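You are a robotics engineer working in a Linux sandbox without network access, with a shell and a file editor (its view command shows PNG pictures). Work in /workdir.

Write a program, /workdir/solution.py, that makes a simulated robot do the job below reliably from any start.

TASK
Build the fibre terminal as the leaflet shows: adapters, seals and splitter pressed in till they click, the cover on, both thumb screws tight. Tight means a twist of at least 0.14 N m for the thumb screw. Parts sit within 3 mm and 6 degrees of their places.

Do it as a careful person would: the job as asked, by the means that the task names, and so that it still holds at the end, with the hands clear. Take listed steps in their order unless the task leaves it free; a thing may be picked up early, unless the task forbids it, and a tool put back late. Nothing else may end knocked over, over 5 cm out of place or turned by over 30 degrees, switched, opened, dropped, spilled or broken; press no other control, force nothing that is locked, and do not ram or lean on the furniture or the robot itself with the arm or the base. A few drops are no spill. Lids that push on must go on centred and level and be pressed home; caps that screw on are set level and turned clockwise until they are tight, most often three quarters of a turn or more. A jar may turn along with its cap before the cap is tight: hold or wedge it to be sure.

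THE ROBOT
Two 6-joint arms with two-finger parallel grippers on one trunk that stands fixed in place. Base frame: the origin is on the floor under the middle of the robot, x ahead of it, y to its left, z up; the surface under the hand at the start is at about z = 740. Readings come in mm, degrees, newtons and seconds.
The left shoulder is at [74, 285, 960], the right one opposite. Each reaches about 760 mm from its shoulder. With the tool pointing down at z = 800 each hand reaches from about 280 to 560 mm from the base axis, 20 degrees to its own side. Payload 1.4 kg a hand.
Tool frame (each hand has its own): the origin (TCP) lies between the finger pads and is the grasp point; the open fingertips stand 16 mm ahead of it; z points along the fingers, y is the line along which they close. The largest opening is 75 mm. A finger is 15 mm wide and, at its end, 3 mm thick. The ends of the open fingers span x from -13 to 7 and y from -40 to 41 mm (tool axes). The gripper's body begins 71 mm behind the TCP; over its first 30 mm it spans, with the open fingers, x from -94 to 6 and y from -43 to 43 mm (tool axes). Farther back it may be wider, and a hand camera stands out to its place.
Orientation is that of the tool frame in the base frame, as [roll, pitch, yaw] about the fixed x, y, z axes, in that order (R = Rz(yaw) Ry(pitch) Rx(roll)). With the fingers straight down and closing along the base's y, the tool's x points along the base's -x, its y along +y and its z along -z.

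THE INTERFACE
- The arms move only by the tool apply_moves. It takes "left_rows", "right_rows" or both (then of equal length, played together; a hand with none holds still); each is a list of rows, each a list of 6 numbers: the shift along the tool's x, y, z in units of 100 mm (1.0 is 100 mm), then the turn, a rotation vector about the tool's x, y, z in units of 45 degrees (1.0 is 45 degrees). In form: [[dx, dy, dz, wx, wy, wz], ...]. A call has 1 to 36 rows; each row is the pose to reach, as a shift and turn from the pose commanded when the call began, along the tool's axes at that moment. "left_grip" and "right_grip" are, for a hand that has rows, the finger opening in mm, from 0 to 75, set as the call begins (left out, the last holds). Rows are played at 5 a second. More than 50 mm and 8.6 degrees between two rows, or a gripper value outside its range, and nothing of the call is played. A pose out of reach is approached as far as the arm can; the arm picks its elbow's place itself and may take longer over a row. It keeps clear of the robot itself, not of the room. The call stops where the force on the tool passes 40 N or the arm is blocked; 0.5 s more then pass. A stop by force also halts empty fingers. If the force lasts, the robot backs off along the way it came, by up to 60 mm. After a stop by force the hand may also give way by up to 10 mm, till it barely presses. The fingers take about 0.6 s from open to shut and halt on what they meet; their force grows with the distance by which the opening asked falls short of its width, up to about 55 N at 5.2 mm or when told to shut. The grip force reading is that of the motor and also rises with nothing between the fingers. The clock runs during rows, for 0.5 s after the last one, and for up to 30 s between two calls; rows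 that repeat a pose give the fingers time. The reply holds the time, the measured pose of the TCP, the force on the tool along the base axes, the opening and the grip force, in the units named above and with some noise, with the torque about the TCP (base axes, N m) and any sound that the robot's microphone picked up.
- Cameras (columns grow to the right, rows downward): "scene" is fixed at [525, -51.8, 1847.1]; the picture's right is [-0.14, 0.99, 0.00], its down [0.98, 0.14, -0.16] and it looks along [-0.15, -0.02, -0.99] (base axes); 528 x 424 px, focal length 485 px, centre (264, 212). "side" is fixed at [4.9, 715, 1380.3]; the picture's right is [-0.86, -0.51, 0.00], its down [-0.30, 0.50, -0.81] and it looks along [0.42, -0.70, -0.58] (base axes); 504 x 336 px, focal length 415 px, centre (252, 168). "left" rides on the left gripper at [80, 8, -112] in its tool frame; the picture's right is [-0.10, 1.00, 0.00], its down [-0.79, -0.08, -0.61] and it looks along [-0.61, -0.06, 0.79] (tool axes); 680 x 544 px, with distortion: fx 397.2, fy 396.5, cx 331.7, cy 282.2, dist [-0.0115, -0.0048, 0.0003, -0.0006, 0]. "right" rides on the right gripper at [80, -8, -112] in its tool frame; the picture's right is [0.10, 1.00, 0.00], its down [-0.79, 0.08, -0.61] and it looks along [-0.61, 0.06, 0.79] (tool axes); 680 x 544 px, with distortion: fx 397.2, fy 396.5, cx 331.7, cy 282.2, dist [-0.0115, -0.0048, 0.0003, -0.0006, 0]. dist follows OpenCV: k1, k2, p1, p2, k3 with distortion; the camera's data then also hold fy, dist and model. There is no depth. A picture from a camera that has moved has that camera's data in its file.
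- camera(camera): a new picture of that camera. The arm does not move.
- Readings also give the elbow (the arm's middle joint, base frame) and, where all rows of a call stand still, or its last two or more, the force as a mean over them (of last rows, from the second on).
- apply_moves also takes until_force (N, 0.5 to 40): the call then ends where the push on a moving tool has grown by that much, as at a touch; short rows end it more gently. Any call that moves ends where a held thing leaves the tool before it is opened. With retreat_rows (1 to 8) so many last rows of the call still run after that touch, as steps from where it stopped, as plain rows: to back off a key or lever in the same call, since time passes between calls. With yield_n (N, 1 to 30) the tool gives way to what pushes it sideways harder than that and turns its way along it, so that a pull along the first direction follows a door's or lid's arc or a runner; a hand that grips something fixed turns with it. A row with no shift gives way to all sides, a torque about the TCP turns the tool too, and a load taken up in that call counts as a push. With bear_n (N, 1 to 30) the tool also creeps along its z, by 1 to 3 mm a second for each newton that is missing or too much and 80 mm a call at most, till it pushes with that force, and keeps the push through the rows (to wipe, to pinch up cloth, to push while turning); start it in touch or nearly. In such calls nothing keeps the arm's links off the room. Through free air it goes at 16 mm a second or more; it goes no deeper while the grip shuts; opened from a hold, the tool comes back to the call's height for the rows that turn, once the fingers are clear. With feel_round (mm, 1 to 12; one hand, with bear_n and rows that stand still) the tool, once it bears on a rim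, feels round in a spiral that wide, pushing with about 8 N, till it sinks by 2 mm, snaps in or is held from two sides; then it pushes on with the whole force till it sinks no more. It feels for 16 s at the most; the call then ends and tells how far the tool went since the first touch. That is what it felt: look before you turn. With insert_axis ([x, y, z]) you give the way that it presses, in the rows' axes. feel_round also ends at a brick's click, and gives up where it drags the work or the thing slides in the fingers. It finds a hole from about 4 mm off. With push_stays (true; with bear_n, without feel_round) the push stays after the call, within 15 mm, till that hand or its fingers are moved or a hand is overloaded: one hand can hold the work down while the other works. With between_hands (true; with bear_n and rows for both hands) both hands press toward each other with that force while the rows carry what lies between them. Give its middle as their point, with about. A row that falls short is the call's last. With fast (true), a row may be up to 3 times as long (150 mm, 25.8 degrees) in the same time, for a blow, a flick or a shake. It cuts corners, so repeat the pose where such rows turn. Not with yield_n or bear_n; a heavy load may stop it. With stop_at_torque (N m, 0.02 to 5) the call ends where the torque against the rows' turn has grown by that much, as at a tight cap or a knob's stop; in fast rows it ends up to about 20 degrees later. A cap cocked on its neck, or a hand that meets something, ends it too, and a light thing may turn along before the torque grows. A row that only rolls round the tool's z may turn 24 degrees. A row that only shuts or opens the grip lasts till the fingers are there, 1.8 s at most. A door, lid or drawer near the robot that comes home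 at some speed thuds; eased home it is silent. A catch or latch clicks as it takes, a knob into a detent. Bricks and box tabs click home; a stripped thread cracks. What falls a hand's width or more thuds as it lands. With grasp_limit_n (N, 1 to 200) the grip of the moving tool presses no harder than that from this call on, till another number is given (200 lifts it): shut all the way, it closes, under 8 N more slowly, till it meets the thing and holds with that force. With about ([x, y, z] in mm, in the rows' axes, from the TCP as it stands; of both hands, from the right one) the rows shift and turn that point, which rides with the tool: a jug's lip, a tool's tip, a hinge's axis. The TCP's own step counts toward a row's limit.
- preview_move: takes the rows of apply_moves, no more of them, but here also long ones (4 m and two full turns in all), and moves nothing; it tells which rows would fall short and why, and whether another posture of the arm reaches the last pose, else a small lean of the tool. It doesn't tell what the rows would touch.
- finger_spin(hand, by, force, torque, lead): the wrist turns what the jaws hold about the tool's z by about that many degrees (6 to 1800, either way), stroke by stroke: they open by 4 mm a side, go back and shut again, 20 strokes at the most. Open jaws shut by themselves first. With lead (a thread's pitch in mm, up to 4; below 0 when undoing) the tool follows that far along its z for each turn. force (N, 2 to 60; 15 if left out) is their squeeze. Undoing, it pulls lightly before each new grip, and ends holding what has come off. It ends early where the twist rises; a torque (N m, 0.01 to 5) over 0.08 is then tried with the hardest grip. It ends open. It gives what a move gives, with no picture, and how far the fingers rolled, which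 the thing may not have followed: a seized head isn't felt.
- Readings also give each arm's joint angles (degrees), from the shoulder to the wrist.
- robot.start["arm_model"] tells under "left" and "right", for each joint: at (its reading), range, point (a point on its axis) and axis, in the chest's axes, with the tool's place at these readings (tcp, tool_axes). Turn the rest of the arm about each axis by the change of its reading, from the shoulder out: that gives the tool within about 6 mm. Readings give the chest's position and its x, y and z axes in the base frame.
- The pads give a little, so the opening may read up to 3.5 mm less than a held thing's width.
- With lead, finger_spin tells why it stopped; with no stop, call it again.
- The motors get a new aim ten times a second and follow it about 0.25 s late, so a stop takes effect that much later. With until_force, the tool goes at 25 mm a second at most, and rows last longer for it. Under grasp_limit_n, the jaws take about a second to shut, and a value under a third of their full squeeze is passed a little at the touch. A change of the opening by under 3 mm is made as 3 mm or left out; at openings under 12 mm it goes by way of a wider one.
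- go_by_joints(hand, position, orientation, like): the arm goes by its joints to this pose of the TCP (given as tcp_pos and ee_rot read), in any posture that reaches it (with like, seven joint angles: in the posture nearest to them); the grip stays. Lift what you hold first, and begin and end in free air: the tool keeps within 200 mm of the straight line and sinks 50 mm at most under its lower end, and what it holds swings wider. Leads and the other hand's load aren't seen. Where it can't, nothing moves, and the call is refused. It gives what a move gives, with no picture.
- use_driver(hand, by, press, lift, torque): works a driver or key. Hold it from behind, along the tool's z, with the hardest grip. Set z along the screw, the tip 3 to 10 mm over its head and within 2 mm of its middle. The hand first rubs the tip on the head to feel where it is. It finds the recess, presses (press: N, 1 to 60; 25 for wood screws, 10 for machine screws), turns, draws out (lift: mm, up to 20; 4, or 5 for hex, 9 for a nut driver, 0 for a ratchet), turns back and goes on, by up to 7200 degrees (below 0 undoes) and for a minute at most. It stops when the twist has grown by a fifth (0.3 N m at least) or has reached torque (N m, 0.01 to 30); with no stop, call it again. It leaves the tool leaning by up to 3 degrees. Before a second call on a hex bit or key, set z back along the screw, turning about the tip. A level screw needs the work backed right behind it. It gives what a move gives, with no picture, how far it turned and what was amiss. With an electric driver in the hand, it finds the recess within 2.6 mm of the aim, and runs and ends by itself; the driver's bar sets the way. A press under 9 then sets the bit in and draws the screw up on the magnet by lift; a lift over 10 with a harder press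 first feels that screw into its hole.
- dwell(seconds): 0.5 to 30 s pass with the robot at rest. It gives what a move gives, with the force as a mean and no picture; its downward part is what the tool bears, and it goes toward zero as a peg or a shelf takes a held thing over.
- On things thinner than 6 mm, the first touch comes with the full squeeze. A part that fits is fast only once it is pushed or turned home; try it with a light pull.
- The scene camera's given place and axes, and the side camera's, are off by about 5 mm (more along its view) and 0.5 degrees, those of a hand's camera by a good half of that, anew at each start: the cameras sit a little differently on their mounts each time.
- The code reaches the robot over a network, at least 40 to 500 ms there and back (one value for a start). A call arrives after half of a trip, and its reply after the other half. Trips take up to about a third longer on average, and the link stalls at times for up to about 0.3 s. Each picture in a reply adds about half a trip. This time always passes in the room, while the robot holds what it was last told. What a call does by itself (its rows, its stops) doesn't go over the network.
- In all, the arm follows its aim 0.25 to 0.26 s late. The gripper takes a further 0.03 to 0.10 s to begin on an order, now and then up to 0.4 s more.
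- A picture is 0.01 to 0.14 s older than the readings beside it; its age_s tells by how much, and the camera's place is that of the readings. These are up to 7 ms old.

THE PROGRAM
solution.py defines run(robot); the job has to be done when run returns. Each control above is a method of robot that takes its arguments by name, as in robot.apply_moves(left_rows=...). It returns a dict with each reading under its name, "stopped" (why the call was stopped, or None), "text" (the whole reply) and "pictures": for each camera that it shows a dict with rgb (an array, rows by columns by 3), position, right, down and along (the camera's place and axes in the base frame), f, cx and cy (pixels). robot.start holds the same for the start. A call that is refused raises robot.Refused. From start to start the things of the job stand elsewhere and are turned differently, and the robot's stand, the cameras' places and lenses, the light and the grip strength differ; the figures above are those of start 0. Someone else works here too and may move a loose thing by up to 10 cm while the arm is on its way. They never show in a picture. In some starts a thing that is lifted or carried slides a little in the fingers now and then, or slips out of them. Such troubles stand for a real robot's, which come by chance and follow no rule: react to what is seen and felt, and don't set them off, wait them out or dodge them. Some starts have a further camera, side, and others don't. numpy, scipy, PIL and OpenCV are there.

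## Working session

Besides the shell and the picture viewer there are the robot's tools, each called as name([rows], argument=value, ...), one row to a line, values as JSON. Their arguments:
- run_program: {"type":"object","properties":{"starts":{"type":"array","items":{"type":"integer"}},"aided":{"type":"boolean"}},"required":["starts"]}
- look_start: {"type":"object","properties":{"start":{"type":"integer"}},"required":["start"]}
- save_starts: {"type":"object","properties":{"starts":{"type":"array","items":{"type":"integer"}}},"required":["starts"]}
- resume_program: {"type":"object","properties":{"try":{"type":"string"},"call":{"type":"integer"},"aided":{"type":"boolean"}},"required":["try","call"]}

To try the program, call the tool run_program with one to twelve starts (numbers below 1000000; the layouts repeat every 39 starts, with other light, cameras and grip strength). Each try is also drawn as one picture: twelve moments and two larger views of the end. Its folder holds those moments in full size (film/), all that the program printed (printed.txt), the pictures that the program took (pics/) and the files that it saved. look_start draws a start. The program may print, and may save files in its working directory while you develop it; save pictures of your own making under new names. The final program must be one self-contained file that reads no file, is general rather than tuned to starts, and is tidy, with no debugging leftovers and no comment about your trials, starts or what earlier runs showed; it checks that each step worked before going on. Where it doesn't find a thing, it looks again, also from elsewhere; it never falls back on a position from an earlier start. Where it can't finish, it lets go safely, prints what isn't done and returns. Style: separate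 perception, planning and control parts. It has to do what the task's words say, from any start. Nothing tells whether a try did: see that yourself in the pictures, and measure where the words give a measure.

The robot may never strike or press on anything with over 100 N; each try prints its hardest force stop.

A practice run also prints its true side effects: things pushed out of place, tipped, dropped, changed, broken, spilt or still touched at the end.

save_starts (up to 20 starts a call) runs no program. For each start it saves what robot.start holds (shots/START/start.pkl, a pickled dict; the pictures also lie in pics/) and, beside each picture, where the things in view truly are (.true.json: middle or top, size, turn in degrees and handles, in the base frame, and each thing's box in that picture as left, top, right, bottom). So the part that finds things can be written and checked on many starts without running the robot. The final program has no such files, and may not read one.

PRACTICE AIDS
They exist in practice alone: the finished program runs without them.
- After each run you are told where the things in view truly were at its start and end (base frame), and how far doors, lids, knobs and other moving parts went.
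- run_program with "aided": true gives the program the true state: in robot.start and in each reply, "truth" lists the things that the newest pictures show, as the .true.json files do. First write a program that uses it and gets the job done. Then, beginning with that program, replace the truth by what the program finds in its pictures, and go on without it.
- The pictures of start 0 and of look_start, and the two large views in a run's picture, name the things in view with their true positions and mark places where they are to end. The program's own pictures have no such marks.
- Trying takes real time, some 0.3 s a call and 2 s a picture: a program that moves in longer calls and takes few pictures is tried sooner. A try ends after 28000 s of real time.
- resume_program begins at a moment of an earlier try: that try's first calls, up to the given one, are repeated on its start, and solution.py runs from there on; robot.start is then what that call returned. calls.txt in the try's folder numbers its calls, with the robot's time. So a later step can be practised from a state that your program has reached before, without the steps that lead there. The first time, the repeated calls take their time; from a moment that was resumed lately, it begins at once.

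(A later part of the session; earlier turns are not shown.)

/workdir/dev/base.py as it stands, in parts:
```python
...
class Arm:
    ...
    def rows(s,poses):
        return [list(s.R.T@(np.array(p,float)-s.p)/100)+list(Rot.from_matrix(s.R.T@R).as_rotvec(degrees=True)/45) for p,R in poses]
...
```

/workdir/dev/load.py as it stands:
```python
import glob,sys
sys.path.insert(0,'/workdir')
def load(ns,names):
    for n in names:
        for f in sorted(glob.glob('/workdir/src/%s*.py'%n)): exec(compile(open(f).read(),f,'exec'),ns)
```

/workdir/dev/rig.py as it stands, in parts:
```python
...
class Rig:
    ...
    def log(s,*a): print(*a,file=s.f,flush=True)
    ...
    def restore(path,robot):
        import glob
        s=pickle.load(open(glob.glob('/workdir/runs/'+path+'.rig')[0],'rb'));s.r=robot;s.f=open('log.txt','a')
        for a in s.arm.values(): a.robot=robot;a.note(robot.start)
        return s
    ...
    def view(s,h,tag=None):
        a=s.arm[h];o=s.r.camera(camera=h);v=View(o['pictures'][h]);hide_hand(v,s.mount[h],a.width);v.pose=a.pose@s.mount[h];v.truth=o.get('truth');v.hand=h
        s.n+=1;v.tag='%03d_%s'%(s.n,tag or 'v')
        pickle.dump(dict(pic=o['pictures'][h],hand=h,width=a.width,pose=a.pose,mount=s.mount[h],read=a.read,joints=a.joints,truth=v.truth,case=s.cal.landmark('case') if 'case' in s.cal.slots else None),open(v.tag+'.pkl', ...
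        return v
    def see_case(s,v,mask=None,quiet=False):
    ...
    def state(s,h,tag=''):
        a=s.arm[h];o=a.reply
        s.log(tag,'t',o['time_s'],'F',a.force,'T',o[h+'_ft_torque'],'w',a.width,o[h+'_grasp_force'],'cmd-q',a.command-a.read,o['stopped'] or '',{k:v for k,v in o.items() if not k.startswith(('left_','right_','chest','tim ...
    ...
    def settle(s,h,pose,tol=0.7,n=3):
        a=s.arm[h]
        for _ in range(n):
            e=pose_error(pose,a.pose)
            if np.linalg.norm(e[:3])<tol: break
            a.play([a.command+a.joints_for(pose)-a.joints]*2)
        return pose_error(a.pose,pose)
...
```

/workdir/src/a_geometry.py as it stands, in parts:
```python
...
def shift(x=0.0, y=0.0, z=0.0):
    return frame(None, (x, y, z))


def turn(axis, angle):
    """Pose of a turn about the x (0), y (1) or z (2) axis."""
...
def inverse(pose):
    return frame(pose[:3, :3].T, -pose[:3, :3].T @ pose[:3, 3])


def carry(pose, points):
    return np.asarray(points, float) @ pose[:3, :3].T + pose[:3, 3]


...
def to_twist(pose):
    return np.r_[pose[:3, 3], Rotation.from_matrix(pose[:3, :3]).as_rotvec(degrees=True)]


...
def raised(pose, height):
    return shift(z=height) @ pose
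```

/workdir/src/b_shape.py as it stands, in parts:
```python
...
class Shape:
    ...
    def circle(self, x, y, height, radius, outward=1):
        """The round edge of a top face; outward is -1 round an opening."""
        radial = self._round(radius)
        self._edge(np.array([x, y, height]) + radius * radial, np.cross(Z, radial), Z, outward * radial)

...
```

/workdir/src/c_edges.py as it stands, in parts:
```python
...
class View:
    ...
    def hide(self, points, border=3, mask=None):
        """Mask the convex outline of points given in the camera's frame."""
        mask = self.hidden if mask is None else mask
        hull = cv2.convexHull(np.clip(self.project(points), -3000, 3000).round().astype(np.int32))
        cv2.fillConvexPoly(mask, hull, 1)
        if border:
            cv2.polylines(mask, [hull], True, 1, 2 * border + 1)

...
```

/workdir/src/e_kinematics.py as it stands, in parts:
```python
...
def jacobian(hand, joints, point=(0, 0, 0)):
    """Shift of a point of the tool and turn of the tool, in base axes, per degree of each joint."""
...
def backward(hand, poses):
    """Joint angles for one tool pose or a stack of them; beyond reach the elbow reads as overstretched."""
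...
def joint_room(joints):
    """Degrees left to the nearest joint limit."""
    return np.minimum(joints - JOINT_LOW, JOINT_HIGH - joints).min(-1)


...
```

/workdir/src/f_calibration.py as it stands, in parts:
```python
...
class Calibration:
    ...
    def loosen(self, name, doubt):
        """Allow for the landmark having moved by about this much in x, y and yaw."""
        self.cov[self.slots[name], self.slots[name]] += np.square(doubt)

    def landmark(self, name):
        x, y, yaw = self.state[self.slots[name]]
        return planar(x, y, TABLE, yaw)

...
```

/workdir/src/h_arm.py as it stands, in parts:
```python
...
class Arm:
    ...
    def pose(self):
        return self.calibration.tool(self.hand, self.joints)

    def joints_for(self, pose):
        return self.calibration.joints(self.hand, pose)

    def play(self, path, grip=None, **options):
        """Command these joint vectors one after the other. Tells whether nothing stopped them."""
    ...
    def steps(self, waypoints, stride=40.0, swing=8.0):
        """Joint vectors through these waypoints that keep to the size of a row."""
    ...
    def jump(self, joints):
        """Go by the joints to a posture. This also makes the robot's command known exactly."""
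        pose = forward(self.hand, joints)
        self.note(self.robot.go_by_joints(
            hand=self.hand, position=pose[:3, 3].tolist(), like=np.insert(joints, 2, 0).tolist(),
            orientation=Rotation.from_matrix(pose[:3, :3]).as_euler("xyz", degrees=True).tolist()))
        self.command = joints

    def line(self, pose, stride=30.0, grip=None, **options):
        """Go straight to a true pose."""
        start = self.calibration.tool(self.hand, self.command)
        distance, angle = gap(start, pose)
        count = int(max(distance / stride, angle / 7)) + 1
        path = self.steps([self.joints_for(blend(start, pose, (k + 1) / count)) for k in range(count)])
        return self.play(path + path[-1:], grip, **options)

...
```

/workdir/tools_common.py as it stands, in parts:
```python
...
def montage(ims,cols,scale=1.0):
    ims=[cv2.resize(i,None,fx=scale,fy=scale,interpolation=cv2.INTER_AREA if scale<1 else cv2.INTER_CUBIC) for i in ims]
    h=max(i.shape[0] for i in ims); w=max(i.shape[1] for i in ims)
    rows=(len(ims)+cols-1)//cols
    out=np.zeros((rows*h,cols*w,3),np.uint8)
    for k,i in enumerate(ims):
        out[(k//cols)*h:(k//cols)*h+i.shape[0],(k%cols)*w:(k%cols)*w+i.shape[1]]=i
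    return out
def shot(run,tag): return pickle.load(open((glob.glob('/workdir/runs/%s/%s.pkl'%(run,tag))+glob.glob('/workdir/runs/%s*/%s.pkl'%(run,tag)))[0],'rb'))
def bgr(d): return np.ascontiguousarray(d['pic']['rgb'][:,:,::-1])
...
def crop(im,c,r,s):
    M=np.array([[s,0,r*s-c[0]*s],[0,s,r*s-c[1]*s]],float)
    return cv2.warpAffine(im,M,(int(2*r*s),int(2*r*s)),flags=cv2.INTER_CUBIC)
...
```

```bash
cd /workdir
tail -n +9 runs/015_start14/log.txt | cut -c1-190
```

```text
 settle [ 0.03 -0.58 -0.2   0.02 -0.24  0.28]
009_part flanged adapter q [0.94] moved [ 0.19 -0.19  0.01 -0.05 -0.01 -0.01]
 settle [-0.68 -0.09 -1.62 -0.03  0.12  0.08]
closed t 46.7 F [-0.2  0.   0.2] T [0.02, -0.01, -0.02] w 26.4 56.4 cmd-q [ 0.05  0.01  0.02  0.13  0.07 -0.05]  {"right joints allow a turn about the tool's z of": [180.0, -60.0]}
 G [  -0.71   -0.69   15.77 -179.92   -0.24   -0.17]
lifted t 48.3 F [ 0.3  0.7 -1. ] T [0.01, -0.04, -0.02] w 26.4 56.2 cmd-q [ 0.01 -0.51  0.17 -0.    0.02  0.15]  {"right joints allow a turn about the tool's z of": [180.0, -60.0]}
010_held held flanged adapter q 0.86 n 97 moved(tool) [-0.45 -0.04  1.56 -0.11  0.07 -0.14] sd [0.39 0.1  0.6  0.43 0.72 0.32]
011_above case q 0.80 n 526 doubt 1.3 innov [-1.72  0.9   0.22 -0.4   0.15  0.13] case [448.35 -94.37 -89.98]
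011_above held flanged adapter q 0.86 n 96 moved(tool) [ 0.14  0.09 -0.24 -0.05  0.41 -0.19] sd [0.25 0.08 0.37 0.27 0.62 0.22]
012_hover case q 0.72 n 463 doubt 0.8 innov [ 0.06 -0.14  0.53 -0.16 -0.    0.03] case [448.35 -94.37 -89.98]
012_hover held flanged adapter q 0.85 n 96 moved(tool) [ 0.14 -0.03 -0.15 -0.05  0.21 -0.12] sd [0.25 0.08 0.37 0.27 0.63 0.22]
SAVED hover t 54.0
0 [0.64 0.42 3.06] [0.23 1.08 0.79] [ 0.34  1.39 -0.21] [ 0.34  1.39 -0.31] F [-0.1  1.4  3.9] 
1 [ 1.99 -1.72  0.88] [ 0.38 -0.93  0.36] [-0.31  0.19 -0.03] [-0.4   0.27 -0.35] F [0.6 0.1 3.6] 
2 [-1.29  1.84  2.2 ] [-3.53  3.2   1.99] [-3.39  2.76 -0.18] [-3.37  2.75 -0.38] F [-1.4 -1.3  2.8] 
3 [-0.47  0.41  1.79] [-0.46  0.4  -0.36] [-0.49  0.49 -0.56] [-0.51  0.47 -0.66] F [-2.7 -2.2  3.3] 
4 [ 0.05 -0.8   1.34] [-0.58 -0.04  1.07] [-1.64  0.76 -0.2 ] [-1.75  0.63 -0.49] F [0.5 0.4 3.4] 
5 [ 0.08 -0.12  3.4 ] [-0.56  0.92  0.78] [-0.89  1.76 -0.08] [-0.83  1.67 -0.45] F [1.9 2.  3.9] 
017_hover case q 0.71 n 447 doubt 0.5 innov [ 0.97 -1.3   0.54  0.02  0.1  -0.12] case [448.32 -94.33 -89.99]
017_hover held flanged adapter q 0.86 n 96 moved(tool) [ 0.15 -0.05 -0.24 -0.05  0.32 -0.06] sd [0.25 0.08 0.37 0.27 0.64 0.22]
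6 [1.48 0.08 1.73] [1.13 1.02 1.5 ] [1.01 1.14 0.23] [ 1.    1.15 -0.17] F [0.  0.1 3.6] 
7 [-0.01  0.36  3.03] [-0.79  1.5   2.55] [-0.48  1.07 -0.1 ] [-0.47  1.04 -0.3 ] F [ 0.1 -0.2  2.9] 
8 [-0.82  1.5   2.11] [-1.28  2.15  1.91] [-1.35  2.3  -0.06] [-1.4   2.37 -0.22] F [-0.7  0.6  3.1] 
9 [ 0.88 -0.95  1.88] [ 0.12 -0.44  0.96] [-0.41  0.36  0.  ] [-0.54  0.47 -0.59] F [ 0.3 -0.5  1.3] 
10 [ 0.76 -1.39  1.97] [ 0.49 -0.96  1.76] [ 0.21 -0.59  1.69] [-0.32  0.07  0.25] F [ 3.7  2.8 -0.5] 
11 [-0.56  0.44  2.34] [-0.88  0.84 -0.34] [-0.89  0.85 -0.47] [-0.94  0.93 -0.51] F [-0.4 -1.1  3.3] 
018_hover case q 0.71 n 450 doubt 0.4 innov [ 0.49 -0.65  0.03  0.08  0.1  -0.13] case [448.31 -94.31 -89.98]
018_hover held flanged adapter q 0.87 n 96 moved(tool) [ 0.17  0.02 -0.27 -0.05  0.32 -0.04] sd [0.26 0.07 0.36 0.27 0.62 0.22]
12 [-0.04  0.02  3.68] [-0.28  0.35  0.85] [-0.3   0.39 -0.41] [-0.33  0.48 -0.45] F [-0.9  1.1  4.7] 
13 [-0.02 -0.03  3.28] [-0.89  0.96  0.3 ] [-1.1   1.43  0.08] [-1.13  1.47  0.01] F [-0.8 -1.7  4. ] 
14 [-0.46  0.54  2.54] [-0.92  1.04  0.91] [-1.25  1.51  0.14] [-1.61  1.43  0.23] F [4.2 3.1 2.2] 
15 [-0.19 -0.09  3.55] [-0.09 -0.19  1.  ] [-0.35  0.41 -0.45] [-0.24  0.33 -0.92] F [-1.  -0.3  3.8] 
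16 [-0.03 -0.74  3.58] [-0.82 -1.35  1.07] [-1.37 -0.56 -0.32] [-1.1  -0.64 -0.75] F [ 0.2 -1.4  3.2] 
17 [ 0.4  -0.41  3.36] [ 0.66 -0.8   1.48] [-0.15  0.53 -0.15] [-0.15  0.53 -0.62] F [-2.1 -0.4  4. ] 
019_hover case q 0.71 n 449 doubt 0.4 innov [ 0.1  -0.34  0.17  0.05  0.11 -0.02] case [448.31 -94.3  -89.98]
019_hover held flanged adapter q 0.87 n 96 moved(tool) [ 0.15  0.01 -0.28 -0.06  0.27 -0.03] sd [0.26 0.07 0.36 0.27 0.63 0.22]
18 [-1.78  0.16  2.13] [-1.81  0.21  0.81] [-1.81  0.19  0.45] [-1.83  0.27  0.38] F [-1.8 -0.8  3.2] 
19 [-0.5   0.76  1.31] [-0.4   0.73  0.25] [-0.43  0.77  0.05] [-0.46  0.8  -0.03] F [-1.6  1.2  3.2] 
20 [ 0.23 -0.34  3.3 ] [ 0.16 -0.27  1.  ] [-0.11  0.08 -0.24] [-0.18  0.16 -0.45] F [ 0.1 -0.1  3.3] 
21 [ 0.09 -0.25  3.63] [-0.66  0.78  3.22] [-0.74  0.92  0.2 ] [-0.72  0.92  0.1 ] F [0.4 0.3 2.9] 
22 [-0.62 -0.88  2.91] [-1.23 -0.46  0.3 ] [-1.33 -0.46  0.2 ] [-1.38 -0.39  0.1 ] F [-1.2 -1.6  3.7] 
23 [ 0.18 -0.91  2.47] [ 0.59 -0.74  1.02] [-0.21  0.51 -0.31] [-0.22  0.51 -0.53] F [-0.9  0.2  2.5] 
020_hover case q 0.71 n 452 doubt 0.4 innov [-0.13 -0.45 -0.03 -0.01  0.08 -0.04] case [448.31 -94.3  -89.97]
020_hover held flanged adapter q 0.86 n 96 moved(tool) [ 0.12  0.04 -0.2  -0.07  0.1  -0.05] sd [0.26 0.08 0.36 0.27 0.63 0.22]
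24 [-1.19 -0.29  2.68] [-1.53  0.2   1.69] [-2.    0.13  0.29] [-2.    0.14  0.29] F [ 0.1 -1.3  3.7] 
25 [-0.12  0.81  3.09] [0.4  1.53 1.64] [0.55 1.4  0.23] [0.52 1.44 0.13] F [-1.9 -0.7  3.4] 
26 [0.89 0.99 2.78] [0.96 1.03 0.7 ] [0.96 1.03 0.6 ] [0.99 1.05 0.5 ] F [-0.5  0.4  3.9] 
27 [ 1.15 -0.22  2.01] [0.94 0.02 0.06] [ 0.49  0.47 -0.06] [ 0.53  0.34 -0.23] F [0.4 0.8 4.1] 
28 [-0.69  0.56  3.21] [-1.37  1.44  2.03] [-1.75  1.12  0.83] [-1.75  1.12  0.63] F [ 0.2 -0.3  3.9] 
29 [-0.52 -0.04  2.47] [-0.56  1.55  0.59] [-0.61  1.59  0.54] [-0.86  1.94  0.04] F [-6.1 -3.1  5.3] 
021_hover case q 0.72 n 476 doubt 0.4 innov [ 0.04  0.01  0.18 -0.06  0.02 -0.01] case [448.31 -94.3  -89.98]
021_hover held flanged adapter q 0.86 n 97 moved(tool) [ 0.07 -0.02 -0.17 -0.09  0.17  0.02] sd [0.26 0.08 0.36 0.27 0.62 0.22]
30 [ 0.98 -0.48  2.99] [0.57 0.12 0.5 ] [0.17 0.6  0.16] [0.16 0.64 0.16] F [-1.8 -0.6  4.1] 
31 [ 0.88 -0.33  1.85] [ 0.81 -0.22 -0.02] [-0.05  0.4  -0.38] [-0.22  0.25 -0.41] F [-0.8 -1.1  3.8] 
32 [ 0.28 -1.17  1.06] [-0.86  0.47  0.67] [-0.88  0.48  0.47] [-0.5   0.38 -0.12] F [1.1 1.3 3. ] 
33 [ 0.31 -0.67  0.91] [ 0.04 -0.3  -0.33] [ 0.05 -0.29 -0.46] [-0.02 -0.25 -0.6 ] F [-0.6 -0.1  3.8] 
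34 [ 1.18 -1.77  2.92] [ 0.25 -0.5   1.08] [ 0.17 -0.34 -0.33] [ 0.17 -0.36 -0.44] F [0.1 0.2 3.3] 
35 [-1.73  3.01  3.3 ] [-1.17  2.25  1.04] [-1.53  2.78  0.83] [-1.55  2.82  0.75] F [-0.7  0.1  3.5] 
022_hover case q 0.72 n 490 doubt 0.4 innov [-0.44  0.54 -0.03 -0.11  0.07 -0.01] case [448.31 -94.31 -89.98]
022_hover held flanged adapter q 0.87 n 97 moved(tool) [ 0.01  0.01 -0.05 -0.08 -0.08 -0.02] sd [0.26 0.08 0.36 0.27 0.62 0.22]
```

```bash
cd /workdir && grep -v '^0[0-9][0-9]_cal' runs/015_start1/log.txt | cut -c1-150 | head -40
```

```text
008_part flanged adapter q [0.93] moved [ 0.81 -0.43  0.31  0.06 -0.12  0.07]
 settle [ 0.23  0.07  0.31  0.07 -0.05 -0.23]
009_part flanged adapter q [0.94] moved [ 0.37  0.12 -0.04  0.06 -0.    0.13]
 settle [ 0.5  -0.01 -0.12  0.08 -0.26 -0.14]
closed t 46.8 F [-1.   0.2  0.3] T [0.0, 0.0, 0.0] w 26.3 57.1 cmd-q [ 0.06  0.37 -0.1   0.06  0.17 -0.23]  {"right joints allow a turn about the tool
 G [   0.12    0.02   16.55   -0.22 -179.83    0.07]
lifted t 48.5 F [-0.5 -0.3 -1.1] T [-0.02, -0.04, 0.02] w 26.3 57.5 cmd-q [-0.13 -0.52  0.01 -0.09 -0.03 -0.15]  {"right joints allow a turn about the
010_held held flanged adapter q 0.79 n 98 moved(tool) [-1.44  0.04  2.35 -0.12  0.06 -0.07] sd [0.48 0.13 0.74 0.44 0.85 0.35]
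011_above case q 0.81 n 560 doubt 1.2 innov [-0.62 -0.19  0.27 -0.48  0.04 -0.03] case [453.64 -72.91 -87.97]
011_above held flanged adapter q 0.82 n 98 moved(tool) [ 0.21  0.11 -0.26 -0.06  0.67 -0.03] sd [0.27 0.09 0.39 0.28 0.73 0.24]
012_hover case q 0.75 n 468 doubt 0.8 innov [-0.46 -0.1   0.38 -0.11 -0.07  0.15] case [453.65 -72.92 -87.98]
012_hover held flanged adapter q 0.80 n 98 moved(tool) [ 0.19 -0.12 -0.15  0.01  0.47 -0.04] sd [0.28 0.1  0.39 0.28 0.76 0.24]
SAVED hover t 54.3
0 [ 1.42 -0.63  1.65] [ 1.18 -0.27 -0.45] [ 0.82  0.22 -1.12] [ 0.79  0.26 -1.2 ] F [-2.6 -1.6  2.4] 
1 [ 1.16 -0.84  2.29] [ 0.62 -1.2   0.69] [ 0.64 -1.26 -0.8 ] [ 0.76 -1.12 -1.04] F [-0.1  0.1  3. ] 
2 [-0.98  1.19  2.4 ] [-1.76  2.17  0.36] [-2.52  3.21 -1.27] [-2.55  3.28 -1.46] F [-1.1 -0.7  2.2] 
3 [-0.47 -0.2   2.51] [-1.03  0.14 -0.48] [-1.49  0.76 -1.34] [-1.44  0.69 -1.54] F [-0.3 -0.1  3.5] 
4 [-1.71  0.98  1.67] [-2.11  1.44  0.06] [-2.51  1.91 -1.25] [-2.52  1.94 -1.45] F [-1.3 -0.5  3.3] 
5 [ 1.17 -0.34  2.6 ] [ 1.07 -0.26  0.72] [ 0.4   0.9  -1.32] [ 0.14  1.23 -1.37] F [1.2 0.5 2.1] 
017_hover case q 0.74 n 457 doubt 0.5 innov [ 0.47 -0.63  0.59 -0.01  0.08  0.05] case [453.64 -72.92 -88.  ]
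017_hover held flanged adapter q 0.79 n 97 moved(tool) [ 0.12 -0.05 -0.25 -0.04  0.11 -0.  ] sd [0.28 0.1  0.39 0.28 0.74 0.24]
6 [1.24 0.33 3.34] [0.28 1.63 1.96] [0.22 1.81 0.6 ] [ 0.06  2.05 -0.9 ] F [-5.3 -3.   2.9] 
7 [-0.6   1.23  3.58] [-1.04  1.63  1.52] [-0.59  1.03 -0.67] [-0.59  1.03 -0.97] F [-1.8 -0.2  3.3] 
8 [-0.75  1.62  2.74] [-0.76  1.65  1.37] [-0.77  1.7  -0.79] [-0.77  1.7  -0.89] F [0.  0.8 2.8] 
9 [0.48 0.16 3.14] [0.3  0.38 1.24] [ 0.39  0.24 -0.62] [ 0.38  0.24 -0.85] F [0.  0.8 3.4] 
10 [ 1.44 -2.02  1.55] [ 0.99 -1.62  0.59] [ 0.73 -1.18 -0.85] [ 0.54 -0.97 -0.92] F [ 0.6 -0.7  2.4] 
11 [-0.57  0.9   3.45] [-1.33  2.03  1.03] [-1.21  1.95 -0.68] [-1.21  1.92 -0.81] F [ 0.1 -0.5  2.5] 
018_hover case q 0.73 n 450 doubt 0.4 innov [-0.22 -0.48 -0.09 -0.02  0.08 -0.07] case [453.65 -72.91 -87.99]
018_hover held flanged adapter q 0.83 n 97 moved(tool) [ 0.15  0.02 -0.21 -0.04  0.52 -0.  ] sd [0.28 0.09 0.38 0.28 0.68 0.24]
12 [ 1.15 -0.88  1.76] [ 0.75 -0.8  -0.11] [ 0.43 -0.36 -0.82] [ 0.46 -0.43 -1.12] F [-0.6  0.3  4.8] 
13 [0.29 0.35 1.89] [ 0.31  0.36 -0.26] [-0.59  1.2  -0.56] [-0.8   1.12 -0.74] F [-1.2 -1.1  2.4] 
14 [ 0.22 -0.27  1.63] [ 0.15 -0.18 -1.03] [-0.45  0.48 -1.16] [-0.48  0.52 -1.23] F [-1.3 -0.4  2.9] 
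15 [-0.24  0.39  3.12] [-0.27  0.44  1.24] [-0.36  0.6  -0.96] [-0.35  0.6  -1.21] F [ 0.2 -0.3  2.8] 
16 [ 0.23 -2.85  2.19] [-0.58 -1.79  1.99] [-1.34 -0.87  0.89] [-1.51 -0.78 -1.36] F [-0.3 -0.9  1.1] 
17 [-0.41 -0.19  2.85] [-0.02 -0.72  0.17] [-0.61  0.12 -1.15] [-0.67  0.2  -1.28] F [0.  0.1 2.4] 
019_hover case q 0.71 n 458 doubt 0.4 innov [ 0.27 -0.31 -0.08  0.01  0.13 -0.11] case [453.64 -72.91 -87.98]
019_hover held flanged adapter q 0.83 n 97 moved(tool) [ 0.11  0.02 -0.25 -0.03  0.04 -0.02] sd [0.28 0.09 0.38 0.28 0.73 0.24]
18 [ 0.16 -0.86  1.26] [-0.23 -0.75 -0.82] [-0.68 -0.41 -2.51] [-0.89 -0.29 -2.94] F [-0.6  0.   1.4] IN
19 [-0.37  0.51  2.65] [-0.16  0.16  1.01] [-0.66  1.1  -0.37] [-0.48  0.82 -1.01] F [1.  1.4 3.1] 
20 [ 1.02 -1.13  1.7 ] [ 1.03 -1.11 -0.26] [ 0.19  0.04 -1.02] [ 0.19  0.05 -1.25] F [-1.7 -0.6  2.4] 
```

```bash
cd /workdir && cat > tmp/w1.py <<'EOF'
import sys; sys.path.insert(0,'/workdir/dev')
from rig import *
from tools_common import *
ims=[]
for run,tags in (('015_start14',('010_held','012_hover','014_down')),('015_start1',('010_held','012_hover','013_down'))):
    for t in tags:
        d=shot(run,t);ims.append(crop(bgr(d),(331,235),75,4))
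cv2.imwrite('tmp/a.png',montage(ims,3))
EOF
python tmp/w1.py; grep -c IN runs/015_start1/log.txt; grep IN runs/015_start1/log.txt
```

```text
3
18 [ 0.16 -0.86  1.26] [-0.23 -0.75 -0.82] [-0.68 -0.41 -2.51] [-0.89 -0.29 -2.94] F [-0.6  0.   1.4] IN
32 [-0.19 -0.44  2.9 ] [-0.93  0.31  0.9 ] [-0.78  0.13 -0.89] [-0.87  0.16 -2.13] F [-1.1 -2.6  1.8] IN
33 [-0.84  0.15  3.56] [-0.53 -0.3   1.07] [-0.62 -0.15 -1.89] [-0.53 -0.45 -2.86] F [0.1 0.1 2.9] IN
```

View /workdir/tmp/a.png

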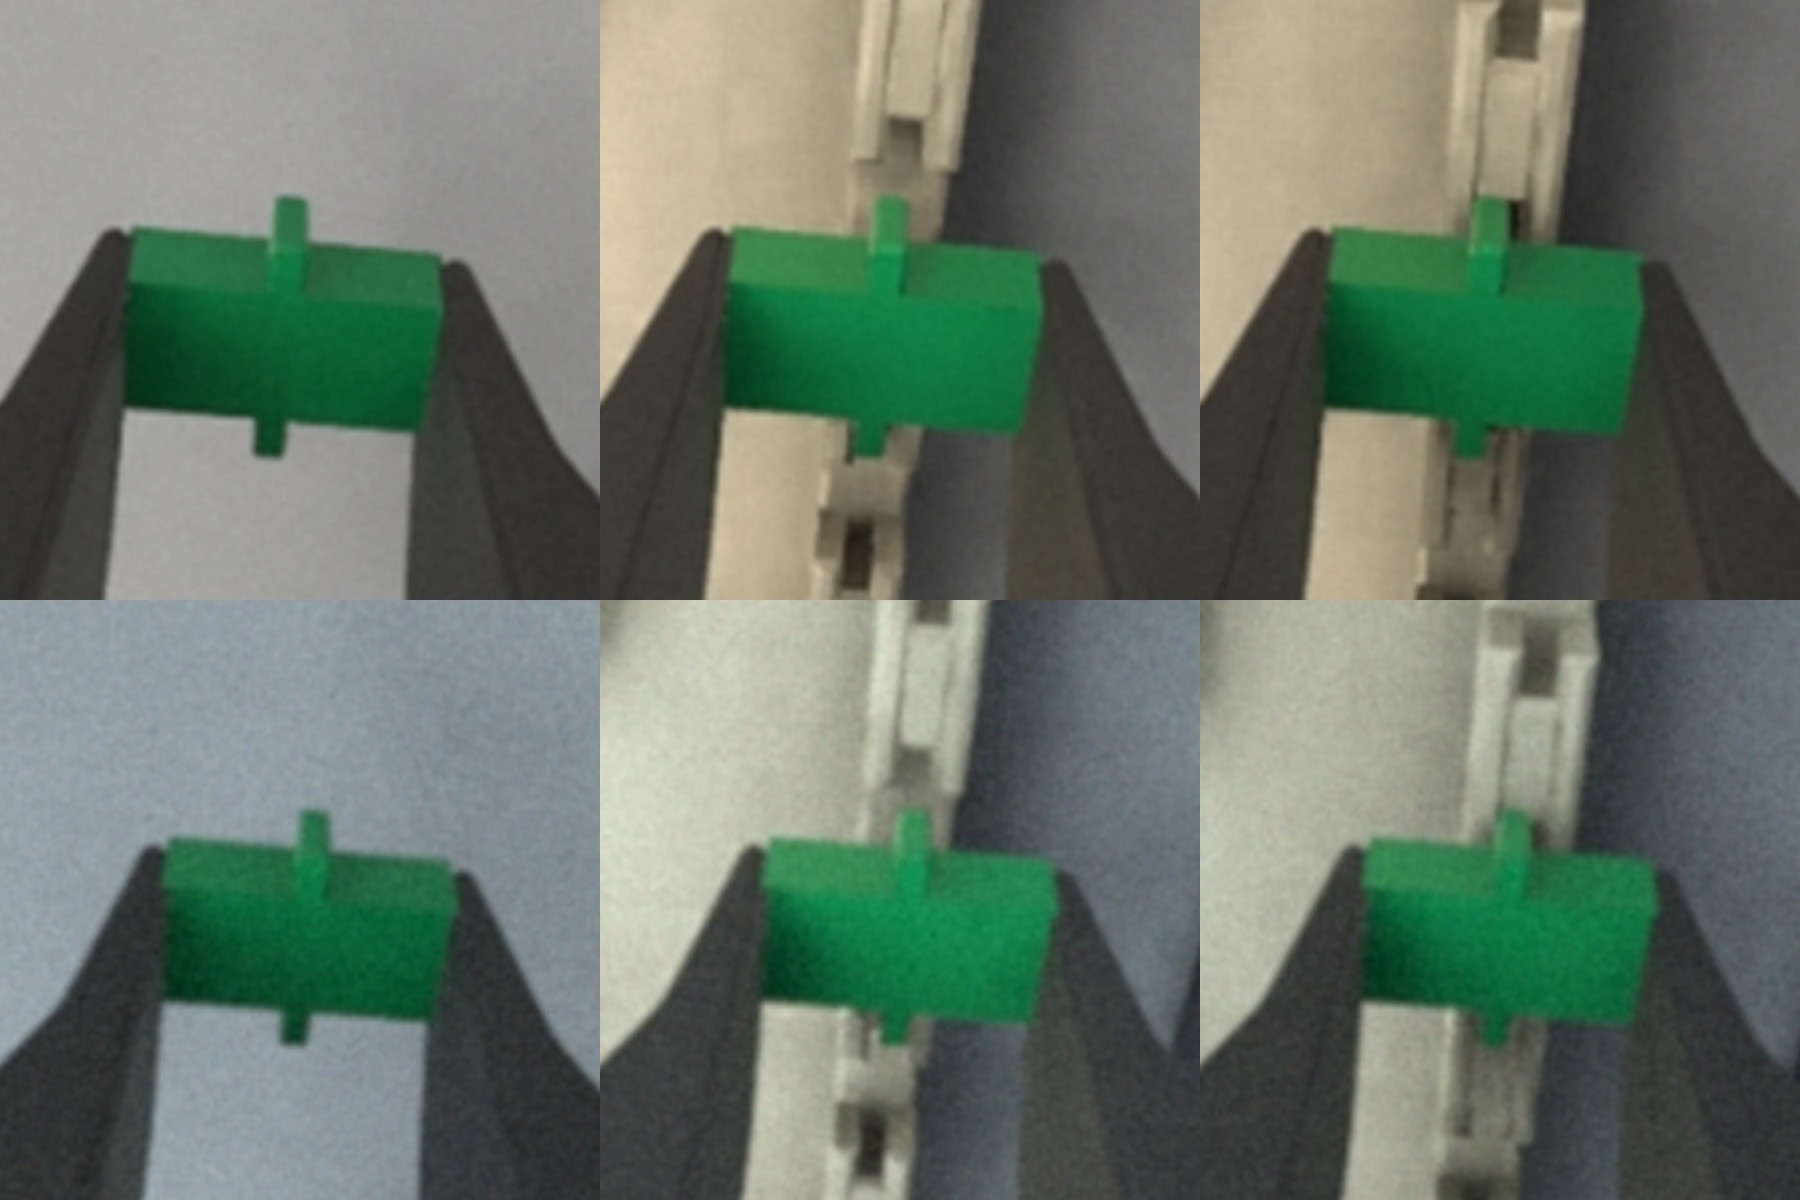

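```bash
cd /workdir && sed -n 1,3p runs/015_start14/calls.txt | cut -c1-200; grep -n -E ' 5[34]\.[0-9]' runs/015_start14/calls.txt | cut -c1-160 | head; grep -n -E ' 5[34]\.[0-9]' runs/015_start1/calls.txt | cut -c1-160 | head -5
cat > solution.py <<'EOF'
import sys; sys.path.insert(0,'/workdir/dev')
from rig import *
def run(robot):
    st=os.getcwd().split('start')[-1].split('_')[0]
    g=Rig.restore('015_start%s/hover'%st,robot);h='right';a=g.arm[h];N='flanged adapter';G=g.G
    def target(): 
        return max((g.cal.landmark('case')@shift(18,-65,37)@turn(2,o)@inverse(G) for o in (0,180)),key=lambda T:joint_room(backward(h,T)))
    def look(tag):
        v=g.view(h,tag);m=v.hidden.copy();v.hide(carry(inverse(g.mount[h])@G,list(itertools.product((-11,11),(-14,14),(0,9.3)))),3,m)
        g.cal.loosen('case',(1,1,1));g.see_case(v,m)
    rel=lambda:to_twist(inverse(target()@G)@a.pose@G)
    for k in range(6):
        T=target();a.line(raised(T,3),10);g.settle(h,raised(T,2),0.8,2);r0=rel()
        a.play([a.command]*3,bear_n=8,feel_round=[2,3,4][k%3]);g.state(h);g.log(k,r0[:3],rel());a.command=a.read
        g.log(a.reply['text'].split('left_tcp')[0][:300].replace('\n',' | '),'...',a.reply['text'][-300:].replace('\n',' | '))
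        if rel()[2]<-8: g.view(h,'in');break
        a.line(raised(a.pose,45));a.jump(a.read);a.line(raised(T,8),10);look('hover')
EOF
```

```text
1 2.1 s go_by_joints
2 3.4 s go_by_joints
3 3.8 s camera
34:34 54.0 s apply_moves
35:35 54.3 s camera
32:32 54.3 s apply_moves
33:33 54.7 s camera
```

resume_program(try="015_start14", call=34, aided=true)

```text
start 14: the program ran to its end; ended at 101 s after 12 calls; force stops 0; side effects: tb adapter2 is still touched; picture: runs/016_start14/film.png
truly, at the start (base frame, mm): terminal case middle [448.0, -94.0, 758.0], turned -90.0 degrees; slack spool middle [311.0, -305.0, 749.0], turned 93.0 degrees; desiccant capsule middle [417.0, -360.0, 749.0], turned 127.0 degrees; splice deck middle [322.0, 117.0, 746.0], turned 99.0 degrees; terminal cover middle [477.0, 144.0, 757.0], turned -4.0 degrees; flanged adapter middle [561.0, -203.0, 745.0], turned -124.0 degrees; flanged adapter middle [493.0, -322.0, 745.0], turned -128.0 degrees; flanged adapter middle [505.0, -226.0, 745.0], turned -82.0 degrees; flanged adapter middle [636.0, -418.0, 745.0], turned -66.0 degrees; cable seal middle [387.0, -489.0, 746.0], turned -10.0 degrees; cable seal middle [324.0, -352.0, 746.0], turned 179.0 degrees; splitter cassette middle [393.0, -249.0, 748.0], turned 168.0 degrees; thumb screw middle [566.0, -20.0, 750.0], turned -87.0 degrees; thumb screw middle [240.0, -214.0, 750.0], turned 145.0 degrees; screw holder middle [280.0, -90.0, 749.0], turned -90.0 degrees
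truly, at the end (base frame, mm): terminal case middle [448.0, -94.0, 759.0], turned -90.0 degrees; slack spool middle [311.0, -305.0, 749.0], turned 93.0 degrees; desiccant capsule middle [417.0, -360.0, 749.0], turned 127.0 degrees; splice deck middle [322.0, 117.0, 746.0], turned 99.0 degrees; terminal cover middle [477.0, 144.0, 757.0], turned -4.0 degrees; flanged adapter middle [561.0, -203.0, 745.0], turned -124.0 degrees; flanged adapter middle [383.0, -112.0, 773.0], turned -89.0 degrees; flanged adapter middle [505.0, -226.0, 745.0], turned -82.0 degrees; flanged adapter middle [636.0, -418.0, 745.0], turned -66.0 degrees; cable seal middle [387.0, -489.0, 746.0], turned -10.0 degrees; cable seal middle [324.0, -352.0, 746.0], turned 179.0 degrees; splitter cassette middle [393.0, -249.0, 748.0], turned 168.0 degrees; thumb screw middle [566.0, -20.0, 750.0], turned -87.0 degrees; thumb screw middle [240.0, -214.0, 750.0], turned 145.0 degrees; screw holder middle [280.0, -90.0, 749.0], turned -90.0 degrees; leaflet middle [733.0, -72.0, 873.0], turned -100.0 degrees
```

```bash
cd /workdir; cut -c1-420 runs/016_start14/log.txt
```

```text
 t 76.0 F [-3.6 -2.2  8.4] T [0.03, 0.02, 0.07] w 26.4 56.5 cmd-q [-0.97  0.45 -1.81  2.73 -1.27 -1.51]  {"right joints allow a turn about the tool's z of": [180.0, -60.0], 'the right tool went since the first touch': [0.2, -0.2, 0.1]}
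0 [-0.26  0.3   2.1 ] [-0.71  1.19 -0.89  1.68 -0.09 -0.9 ]
time_s: 76.0 |  ... .2, 0.0, 97.8, 43.4, 90.3, -55.4] | right_elbow: [209.0, -194.0, 1167.0] | right joints allow a turn about the tool's z of: [180.0, -60.0] | the right tool went since the first touch: [0.2, -0.2, 0.1] | chest position: [0.0, -0.1, 960.3] | chest axes: [[1.0, 0.0, 0.0001], [0.0, 1.0, 0.0], [-0.0001, 0.0, 1.0]]
013_hover case q 0.74 n 498 doubt 1.5 innov [-0.05 -0.01  0.04 -0.27 -0.01 -0.04] case [447.65 -92.68 -89.76]
 t 100.5 F [ 0.4  0.9 -1.4] T [0.01, -0.03, -0.03] w 26.4 56.3 cmd-q [0. 0. 0. 0. 0. 0.] stopped in row 3 (right hand): it sank and bears again, or is held from two sides; the commanded pose is now the measured one {"right joints allow a turn about the tool's z of": [180.0, -60.0], 'the right tool went since the first touch': [-0.3, -0.1, -5.1], 'heard': 'snap'}
1 [ 0.  -0.3  1.8] [ 0.98  0.89 -8.93  1.13  0.13  0.47]
time_s: 100.5 |  ... ] | the right tool went since the first touch: [-0.3, -0.1, -5.1] | chest position: [0.1, -0.1, 960.3] | chest axes: [[1.0, 0.0, 0.0], [0.0, 1.0, 0.0], [0.0, 0.0, 1.0]] | heard: snap | stopped in row 3 (right hand): it sank and bears again, or is held from two sides; the commanded pose is now the measured one
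```

```bash
cd /workdir && cat >> dev/rig.py <<'EOF'
    def lean(s,h,q,point,F):
        return np.degrees(np.degrees(jacobian(h,q,point)[:3]).T@np.array(F,float)/1000/JOINT_STIFFNESS)
    def bear(s,h,poses,point,F,hold=1):
        a=s.arm[h];Q=[a.joints_for(T) for T in poses];p=a.steps([q+s.lean(h,q,point,F) for q in Q]);ok=a.play(p+p[-1:]*hold)
        if 'heard' in a.reply: s.log('  HEARD',a.reply['heard'])
        return ok
EOF
cat > solution.py <<'EOF'
import sys; sys.path.insert(0,'/workdir/dev')
from rig import *
def run(robot):
    st=os.getcwd().split('start')[-1].split('_')[0]
    g=Rig.restore('015_start%s/hover'%st,robot);h='right';a=g.arm[h];N='flanged adapter';G=g.G;pt=G[:3,3]
    def mouth(): 
        return max((g.cal.landmark('case')@shift(18,-65,37)@turn(2,o) for o in (0,180)),key=lambda T:joint_room(backward(h,T@inverse(G))))
    def look(tag):
        v=g.view(h,tag);m=v.hidden.copy();v.hide(carry(inverse(g.mount[h])@G,list(itertools.product((-11,11),(-14,14),(0,9.3)))),3,m)
        g.cal.loosen('case',(1,1,1));g.see_case(v,m)
    for k in range(10):
        sd=1 if k%2 else -1;th=15
        def tool(x,y,z,th): return mouth()@shift(sd*x,y,z)@turn(1,sd*th)@shift(-sd*10.8)@inverse(G)
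        def tip(): return carry(inverse(mouth())@a.pose@G,(sd*10.8,0,0))*[sd,1,1]
        a.line(tool(9,0,6,th),10);look('hover');g.settle(h,tool(9,0,3,th),0.8,2);R=[tip()]
        g.bear(h,[tool(9,0,1,th),tool(9,0,-1,th)],pt,[0,0,-2]);R.append(tip())
        for amp in (2,4,6):
            if R[-1][2]<-2.8: break
            g.bear(h,[tool(9,y,-1,th) for y in amp*np.sin(np.linspace(0,2*np.pi,4*amp+1)[1:])],pt,[0,0,-2]);R.append(tip())
        if R[-1][2]<-2.8:
            g.bear(h,[tool(9+3*u,0,-4,th*(1-max(0,1.4*u-0.4))) for u in np.linspace(0,1,9)[1:]],pt,[0,0,-2]);R.append(tip())
            g.bear(h,[tool(10.8,0,-5,0)],pt,[0,0,-2]);R.append(tip())
        g.log(k,sd,*R,'F',a.force)
        if 'heard' in a.reply: break
        a.line(raised(a.pose,16),8)
EOF
```

```text
(no output)
```

resume_program(try="015_start14", call=34)

```text
start 14: the program ran to its end; ended at 230 s after 90 calls; force stops 0; side effects: tb adapter2 is still touched; picture: runs/017_start14/film.png
truly, at the start (base frame, mm): terminal case middle [448.0, -94.0, 758.0], turned -90.0 degrees; slack spool middle [311.0, -305.0, 749.0], turned 93.0 degrees; desiccant capsule middle [417.0, -360.0, 749.0], turned 127.0 degrees; splice deck middle [322.0, 117.0, 746.0], turned 99.0 degrees; terminal cover middle [477.0, 144.0, 757.0], turned -4.0 degrees; flanged adapter middle [561.0, -203.0, 745.0], turned -124.0 degrees; flanged adapter middle [493.0, -322.0, 745.0], turned -128.0 degrees; flanged adapter middle [505.0, -226.0, 745.0], turned -82.0 degrees; flanged adapter middle [636.0, -418.0, 745.0], turned -66.0 degrees; cable seal middle [387.0, -489.0, 746.0], turned -10.0 degrees; cable seal middle [324.0, -352.0, 746.0], turned 179.0 degrees; splitter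 cassette middle [393.0, -249.0, 748.0], turned 168.0 degrees; thumb screw middle [566.0, -20.0, 750.0], turned -87.0 degrees; thumb screw middle [240.0, -214.0, 750.0], turned 145.0 degrees; screw holder middle [280.0, -90.0, 749.0], turned -90.0 degrees
truly, at the end (base frame, mm): terminal case middle [432.0, -92.0, 758.0], turned -92.0 degrees; slack spool middle [311.0, -305.0, 749.0], turned 93.0 degrees; desiccant capsule middle [417.0, -360.0, 749.0], turned 127.0 degrees; splice deck middle [322.0, 117.0, 746.0], turned 99.0 degrees; terminal cover middle [477.0, 144.0, 757.0], turned -4.0 degrees; flanged adapter middle [561.0, -203.0, 745.0], turned -124.0 degrees; flanged adapter middle [364.0, -111.0, 797.0], turned -92.0 degrees; flanged adapter middle [505.0, -226.0, 745.0], turned -82.0 degrees; flanged adapter middle [636.0, -418.0, 745.0], turned -66.0 degrees; cable seal middle [387.0, -489.0, 746.0], turned -10.0 degrees; cable seal middle [324.0, -352.0, 746.0], turned 179.0 degrees; splitter cassette middle [393.0, -249.0, 748.0], turned 168.0 degrees; thumb screw middle [566.0, -20.0, 750.0], turned -87.0 degrees; thumb screw middle [240.0, -214.0, 750.0], turned 145.0 degrees; screw holder middle [280.0, -90.0, 749.0], turned -90.0 degrees; blue test plug middle [337.0, 632.0, 745.0], turned -180.0 degrees
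```

```bash
cd /workdir && cut -c1-220 runs/017_start14/log.txt
```

```text
013_hover case q 0.77 n 388 doubt 1.7 innov [ 0.34 -0.09  0.15  0.18 -0.   -0.01] case [447.41 -93.76 -89.92]
0 -1 [ 9.26 -0.34  1.98] [12.32  0.05 -0.6 ] [11.43 -0.79 -4.19] [12.77  0.03 -4.46] [12.66  0.11 -4.46] F [0.6 2.8 3.7]
014_hover case q 0.69 n 481 doubt 1.8 innov [ 0.03 -0.61 -0.11 -0.36  0.1  -0.11] case [445.02 -93.32 -90.1 ]
1 1 [ 9.82 -0.3   2.94] [10.67 -1.81 -0.11] [10.75 -2.1  -0.19] [10.77 -2.11 -0.22] [10.64 -2.38 -0.31] F [-0.9 -1.6  1.9]
015_hover case q 0.77 n 399 doubt 1.8 innov [0.39 0.05 0.39 0.25 0.07 0.01] case [444.15 -93.26 -90.02]
2 -1 [ 9.12 -0.14  2.58] [10.62 -0.04 -3.27] [12.87  0.54 -4.26] [12.66  0.55 -4.36] F [2.5 2.1 3.1]
016_hover case q 0.67 n 476 doubt 1.8 innov [-0.02 -0.52  0.09 -0.32  0.15 -0.1 ] case [441.71 -93.21 -90.7 ]
3 1 [9.78 0.14 2.8 ] [10.52 -0.67 -0.68] [ 9.94 -0.06 -2.8 ] [10.02 -0.18 -2.93] [ 9.89 -0.56 -4.43] [ 9.71 -0.68 -4.63] F [-4.6 -5.6  3. ]
017_hover case q 0.75 n 389 doubt 1.8 innov [ 0.64  0.1   0.26  0.38 -0.    0.01] case [439.57 -92.94 -90.92]
4 -1 [ 9.25 -0.62  1.67] [11.95 -0.6  -1.17] [11.44 -0.78 -4.04] [12.68 -0.08 -4.15] [12.63 -0.05 -4.29] F [1.5 2.2 3.4]
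018_hover case q 0.65 n 478 doubt 1.8 innov [-0.01 -0.72  0.39 -0.54  0.06 -0.16] case [436.56 -92.37 -91.12]
5 1 [9.85 0.79 2.78] [11.79 -0.79 -0.05] [11.77 -0.77 -0.05] [11.97 -0.81 -0.28] [12.02 -0.75 -0.27] F [-3.  -0.8  2.1]
019_hover case q 0.77 n 388 doubt 1.8 innov [0.31 0.08 0.2  0.35 0.08 0.02] case [436.03 -92.4  -91.23]
6 -1 [ 9.59 -0.41  2.84] [12.09  0.21 -0.92] [11.23 -0.69 -3.3 ] [12.83 -0.04 -4.26] [12.59  0.15 -4.37] F [0.7 1.9 3.1]
020_hover case LOST q 0.54
7 1 [8.11 1.31 3.89] [10.7  -1.8   0.26] [10.75 -1.83  0.1 ] [10.95 -2.08 -0.06] [11.53 -1.16  0.01] F [-2.2 -0.4  2.2]
021_hover case LOST q 0.24
8 -1 [ 8.1  -1.32  0.2 ] [ 9.24 -1.55 -0.33] [ 8.28 -2.44 -2.25] [ 9.04 -1.1  -3.69] [10.26 -0.43 -0.56] [ 9.79  0.04 -0.83] F [0.5 2.9 4.1]
022_hover case q 0.69 n 477 doubt 2.7 innov [ 0.03 -0.31 -0.09 -0.13  0.05 -0.05] case [432.39 -91.09 -91.89]
9 1 [10.94  0.53  2.88] [12.17 -1.71 -0.3 ] [12.15 -1.73 -0.36] [12.09 -1.91 -0.29] [12.08 -1.7  -0.33] F [-2.2 -1.4  3.1]
```

```bash
cd /workdir && cat > tmp/m2.py <<'EOF'
import sys; sys.path.insert(0,'/workdir/dev')
from rig import *
im=np.full((640,1920,3),255,np.uint8)
for r,s in enumerate((14,1)):
    L=pickle.load(open('runs/014_start%d/micro.pkl'%s,'rb'))
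    C=np.array([e['cmd'] for e in L]);R=np.array([e['read'] for e in L]);E=R-C;rows=np.array([e['rows'] for e in L])
    for j in range(6):
        pre=R[:-1,j]-C[1:,j];post=E[1:,j];ox,oy=160+320*j,160+320*r
        cv2.line(im,(ox-150,oy),(ox+150,oy),(200,200,200));cv2.line(im,(ox,oy-150),(ox,oy+150),(200,200,200));cv2.line(im,(ox-75,oy+150),(ox+75,oy-150),(200,200,200))
        for a,b,n in zip(pre,post,rows[1:]): cv2.circle(im,(int(ox+np.clip(a,-1.5,1.5)*100),int(oy-b*200)),2,{1:(0,0,255),2:(0,150,0),4:(255,0,0)}[n],-1)
cv2.imwrite('tmp/a.png',im)
EOF
python tmp/m2.py
```

```text
(no output)
```

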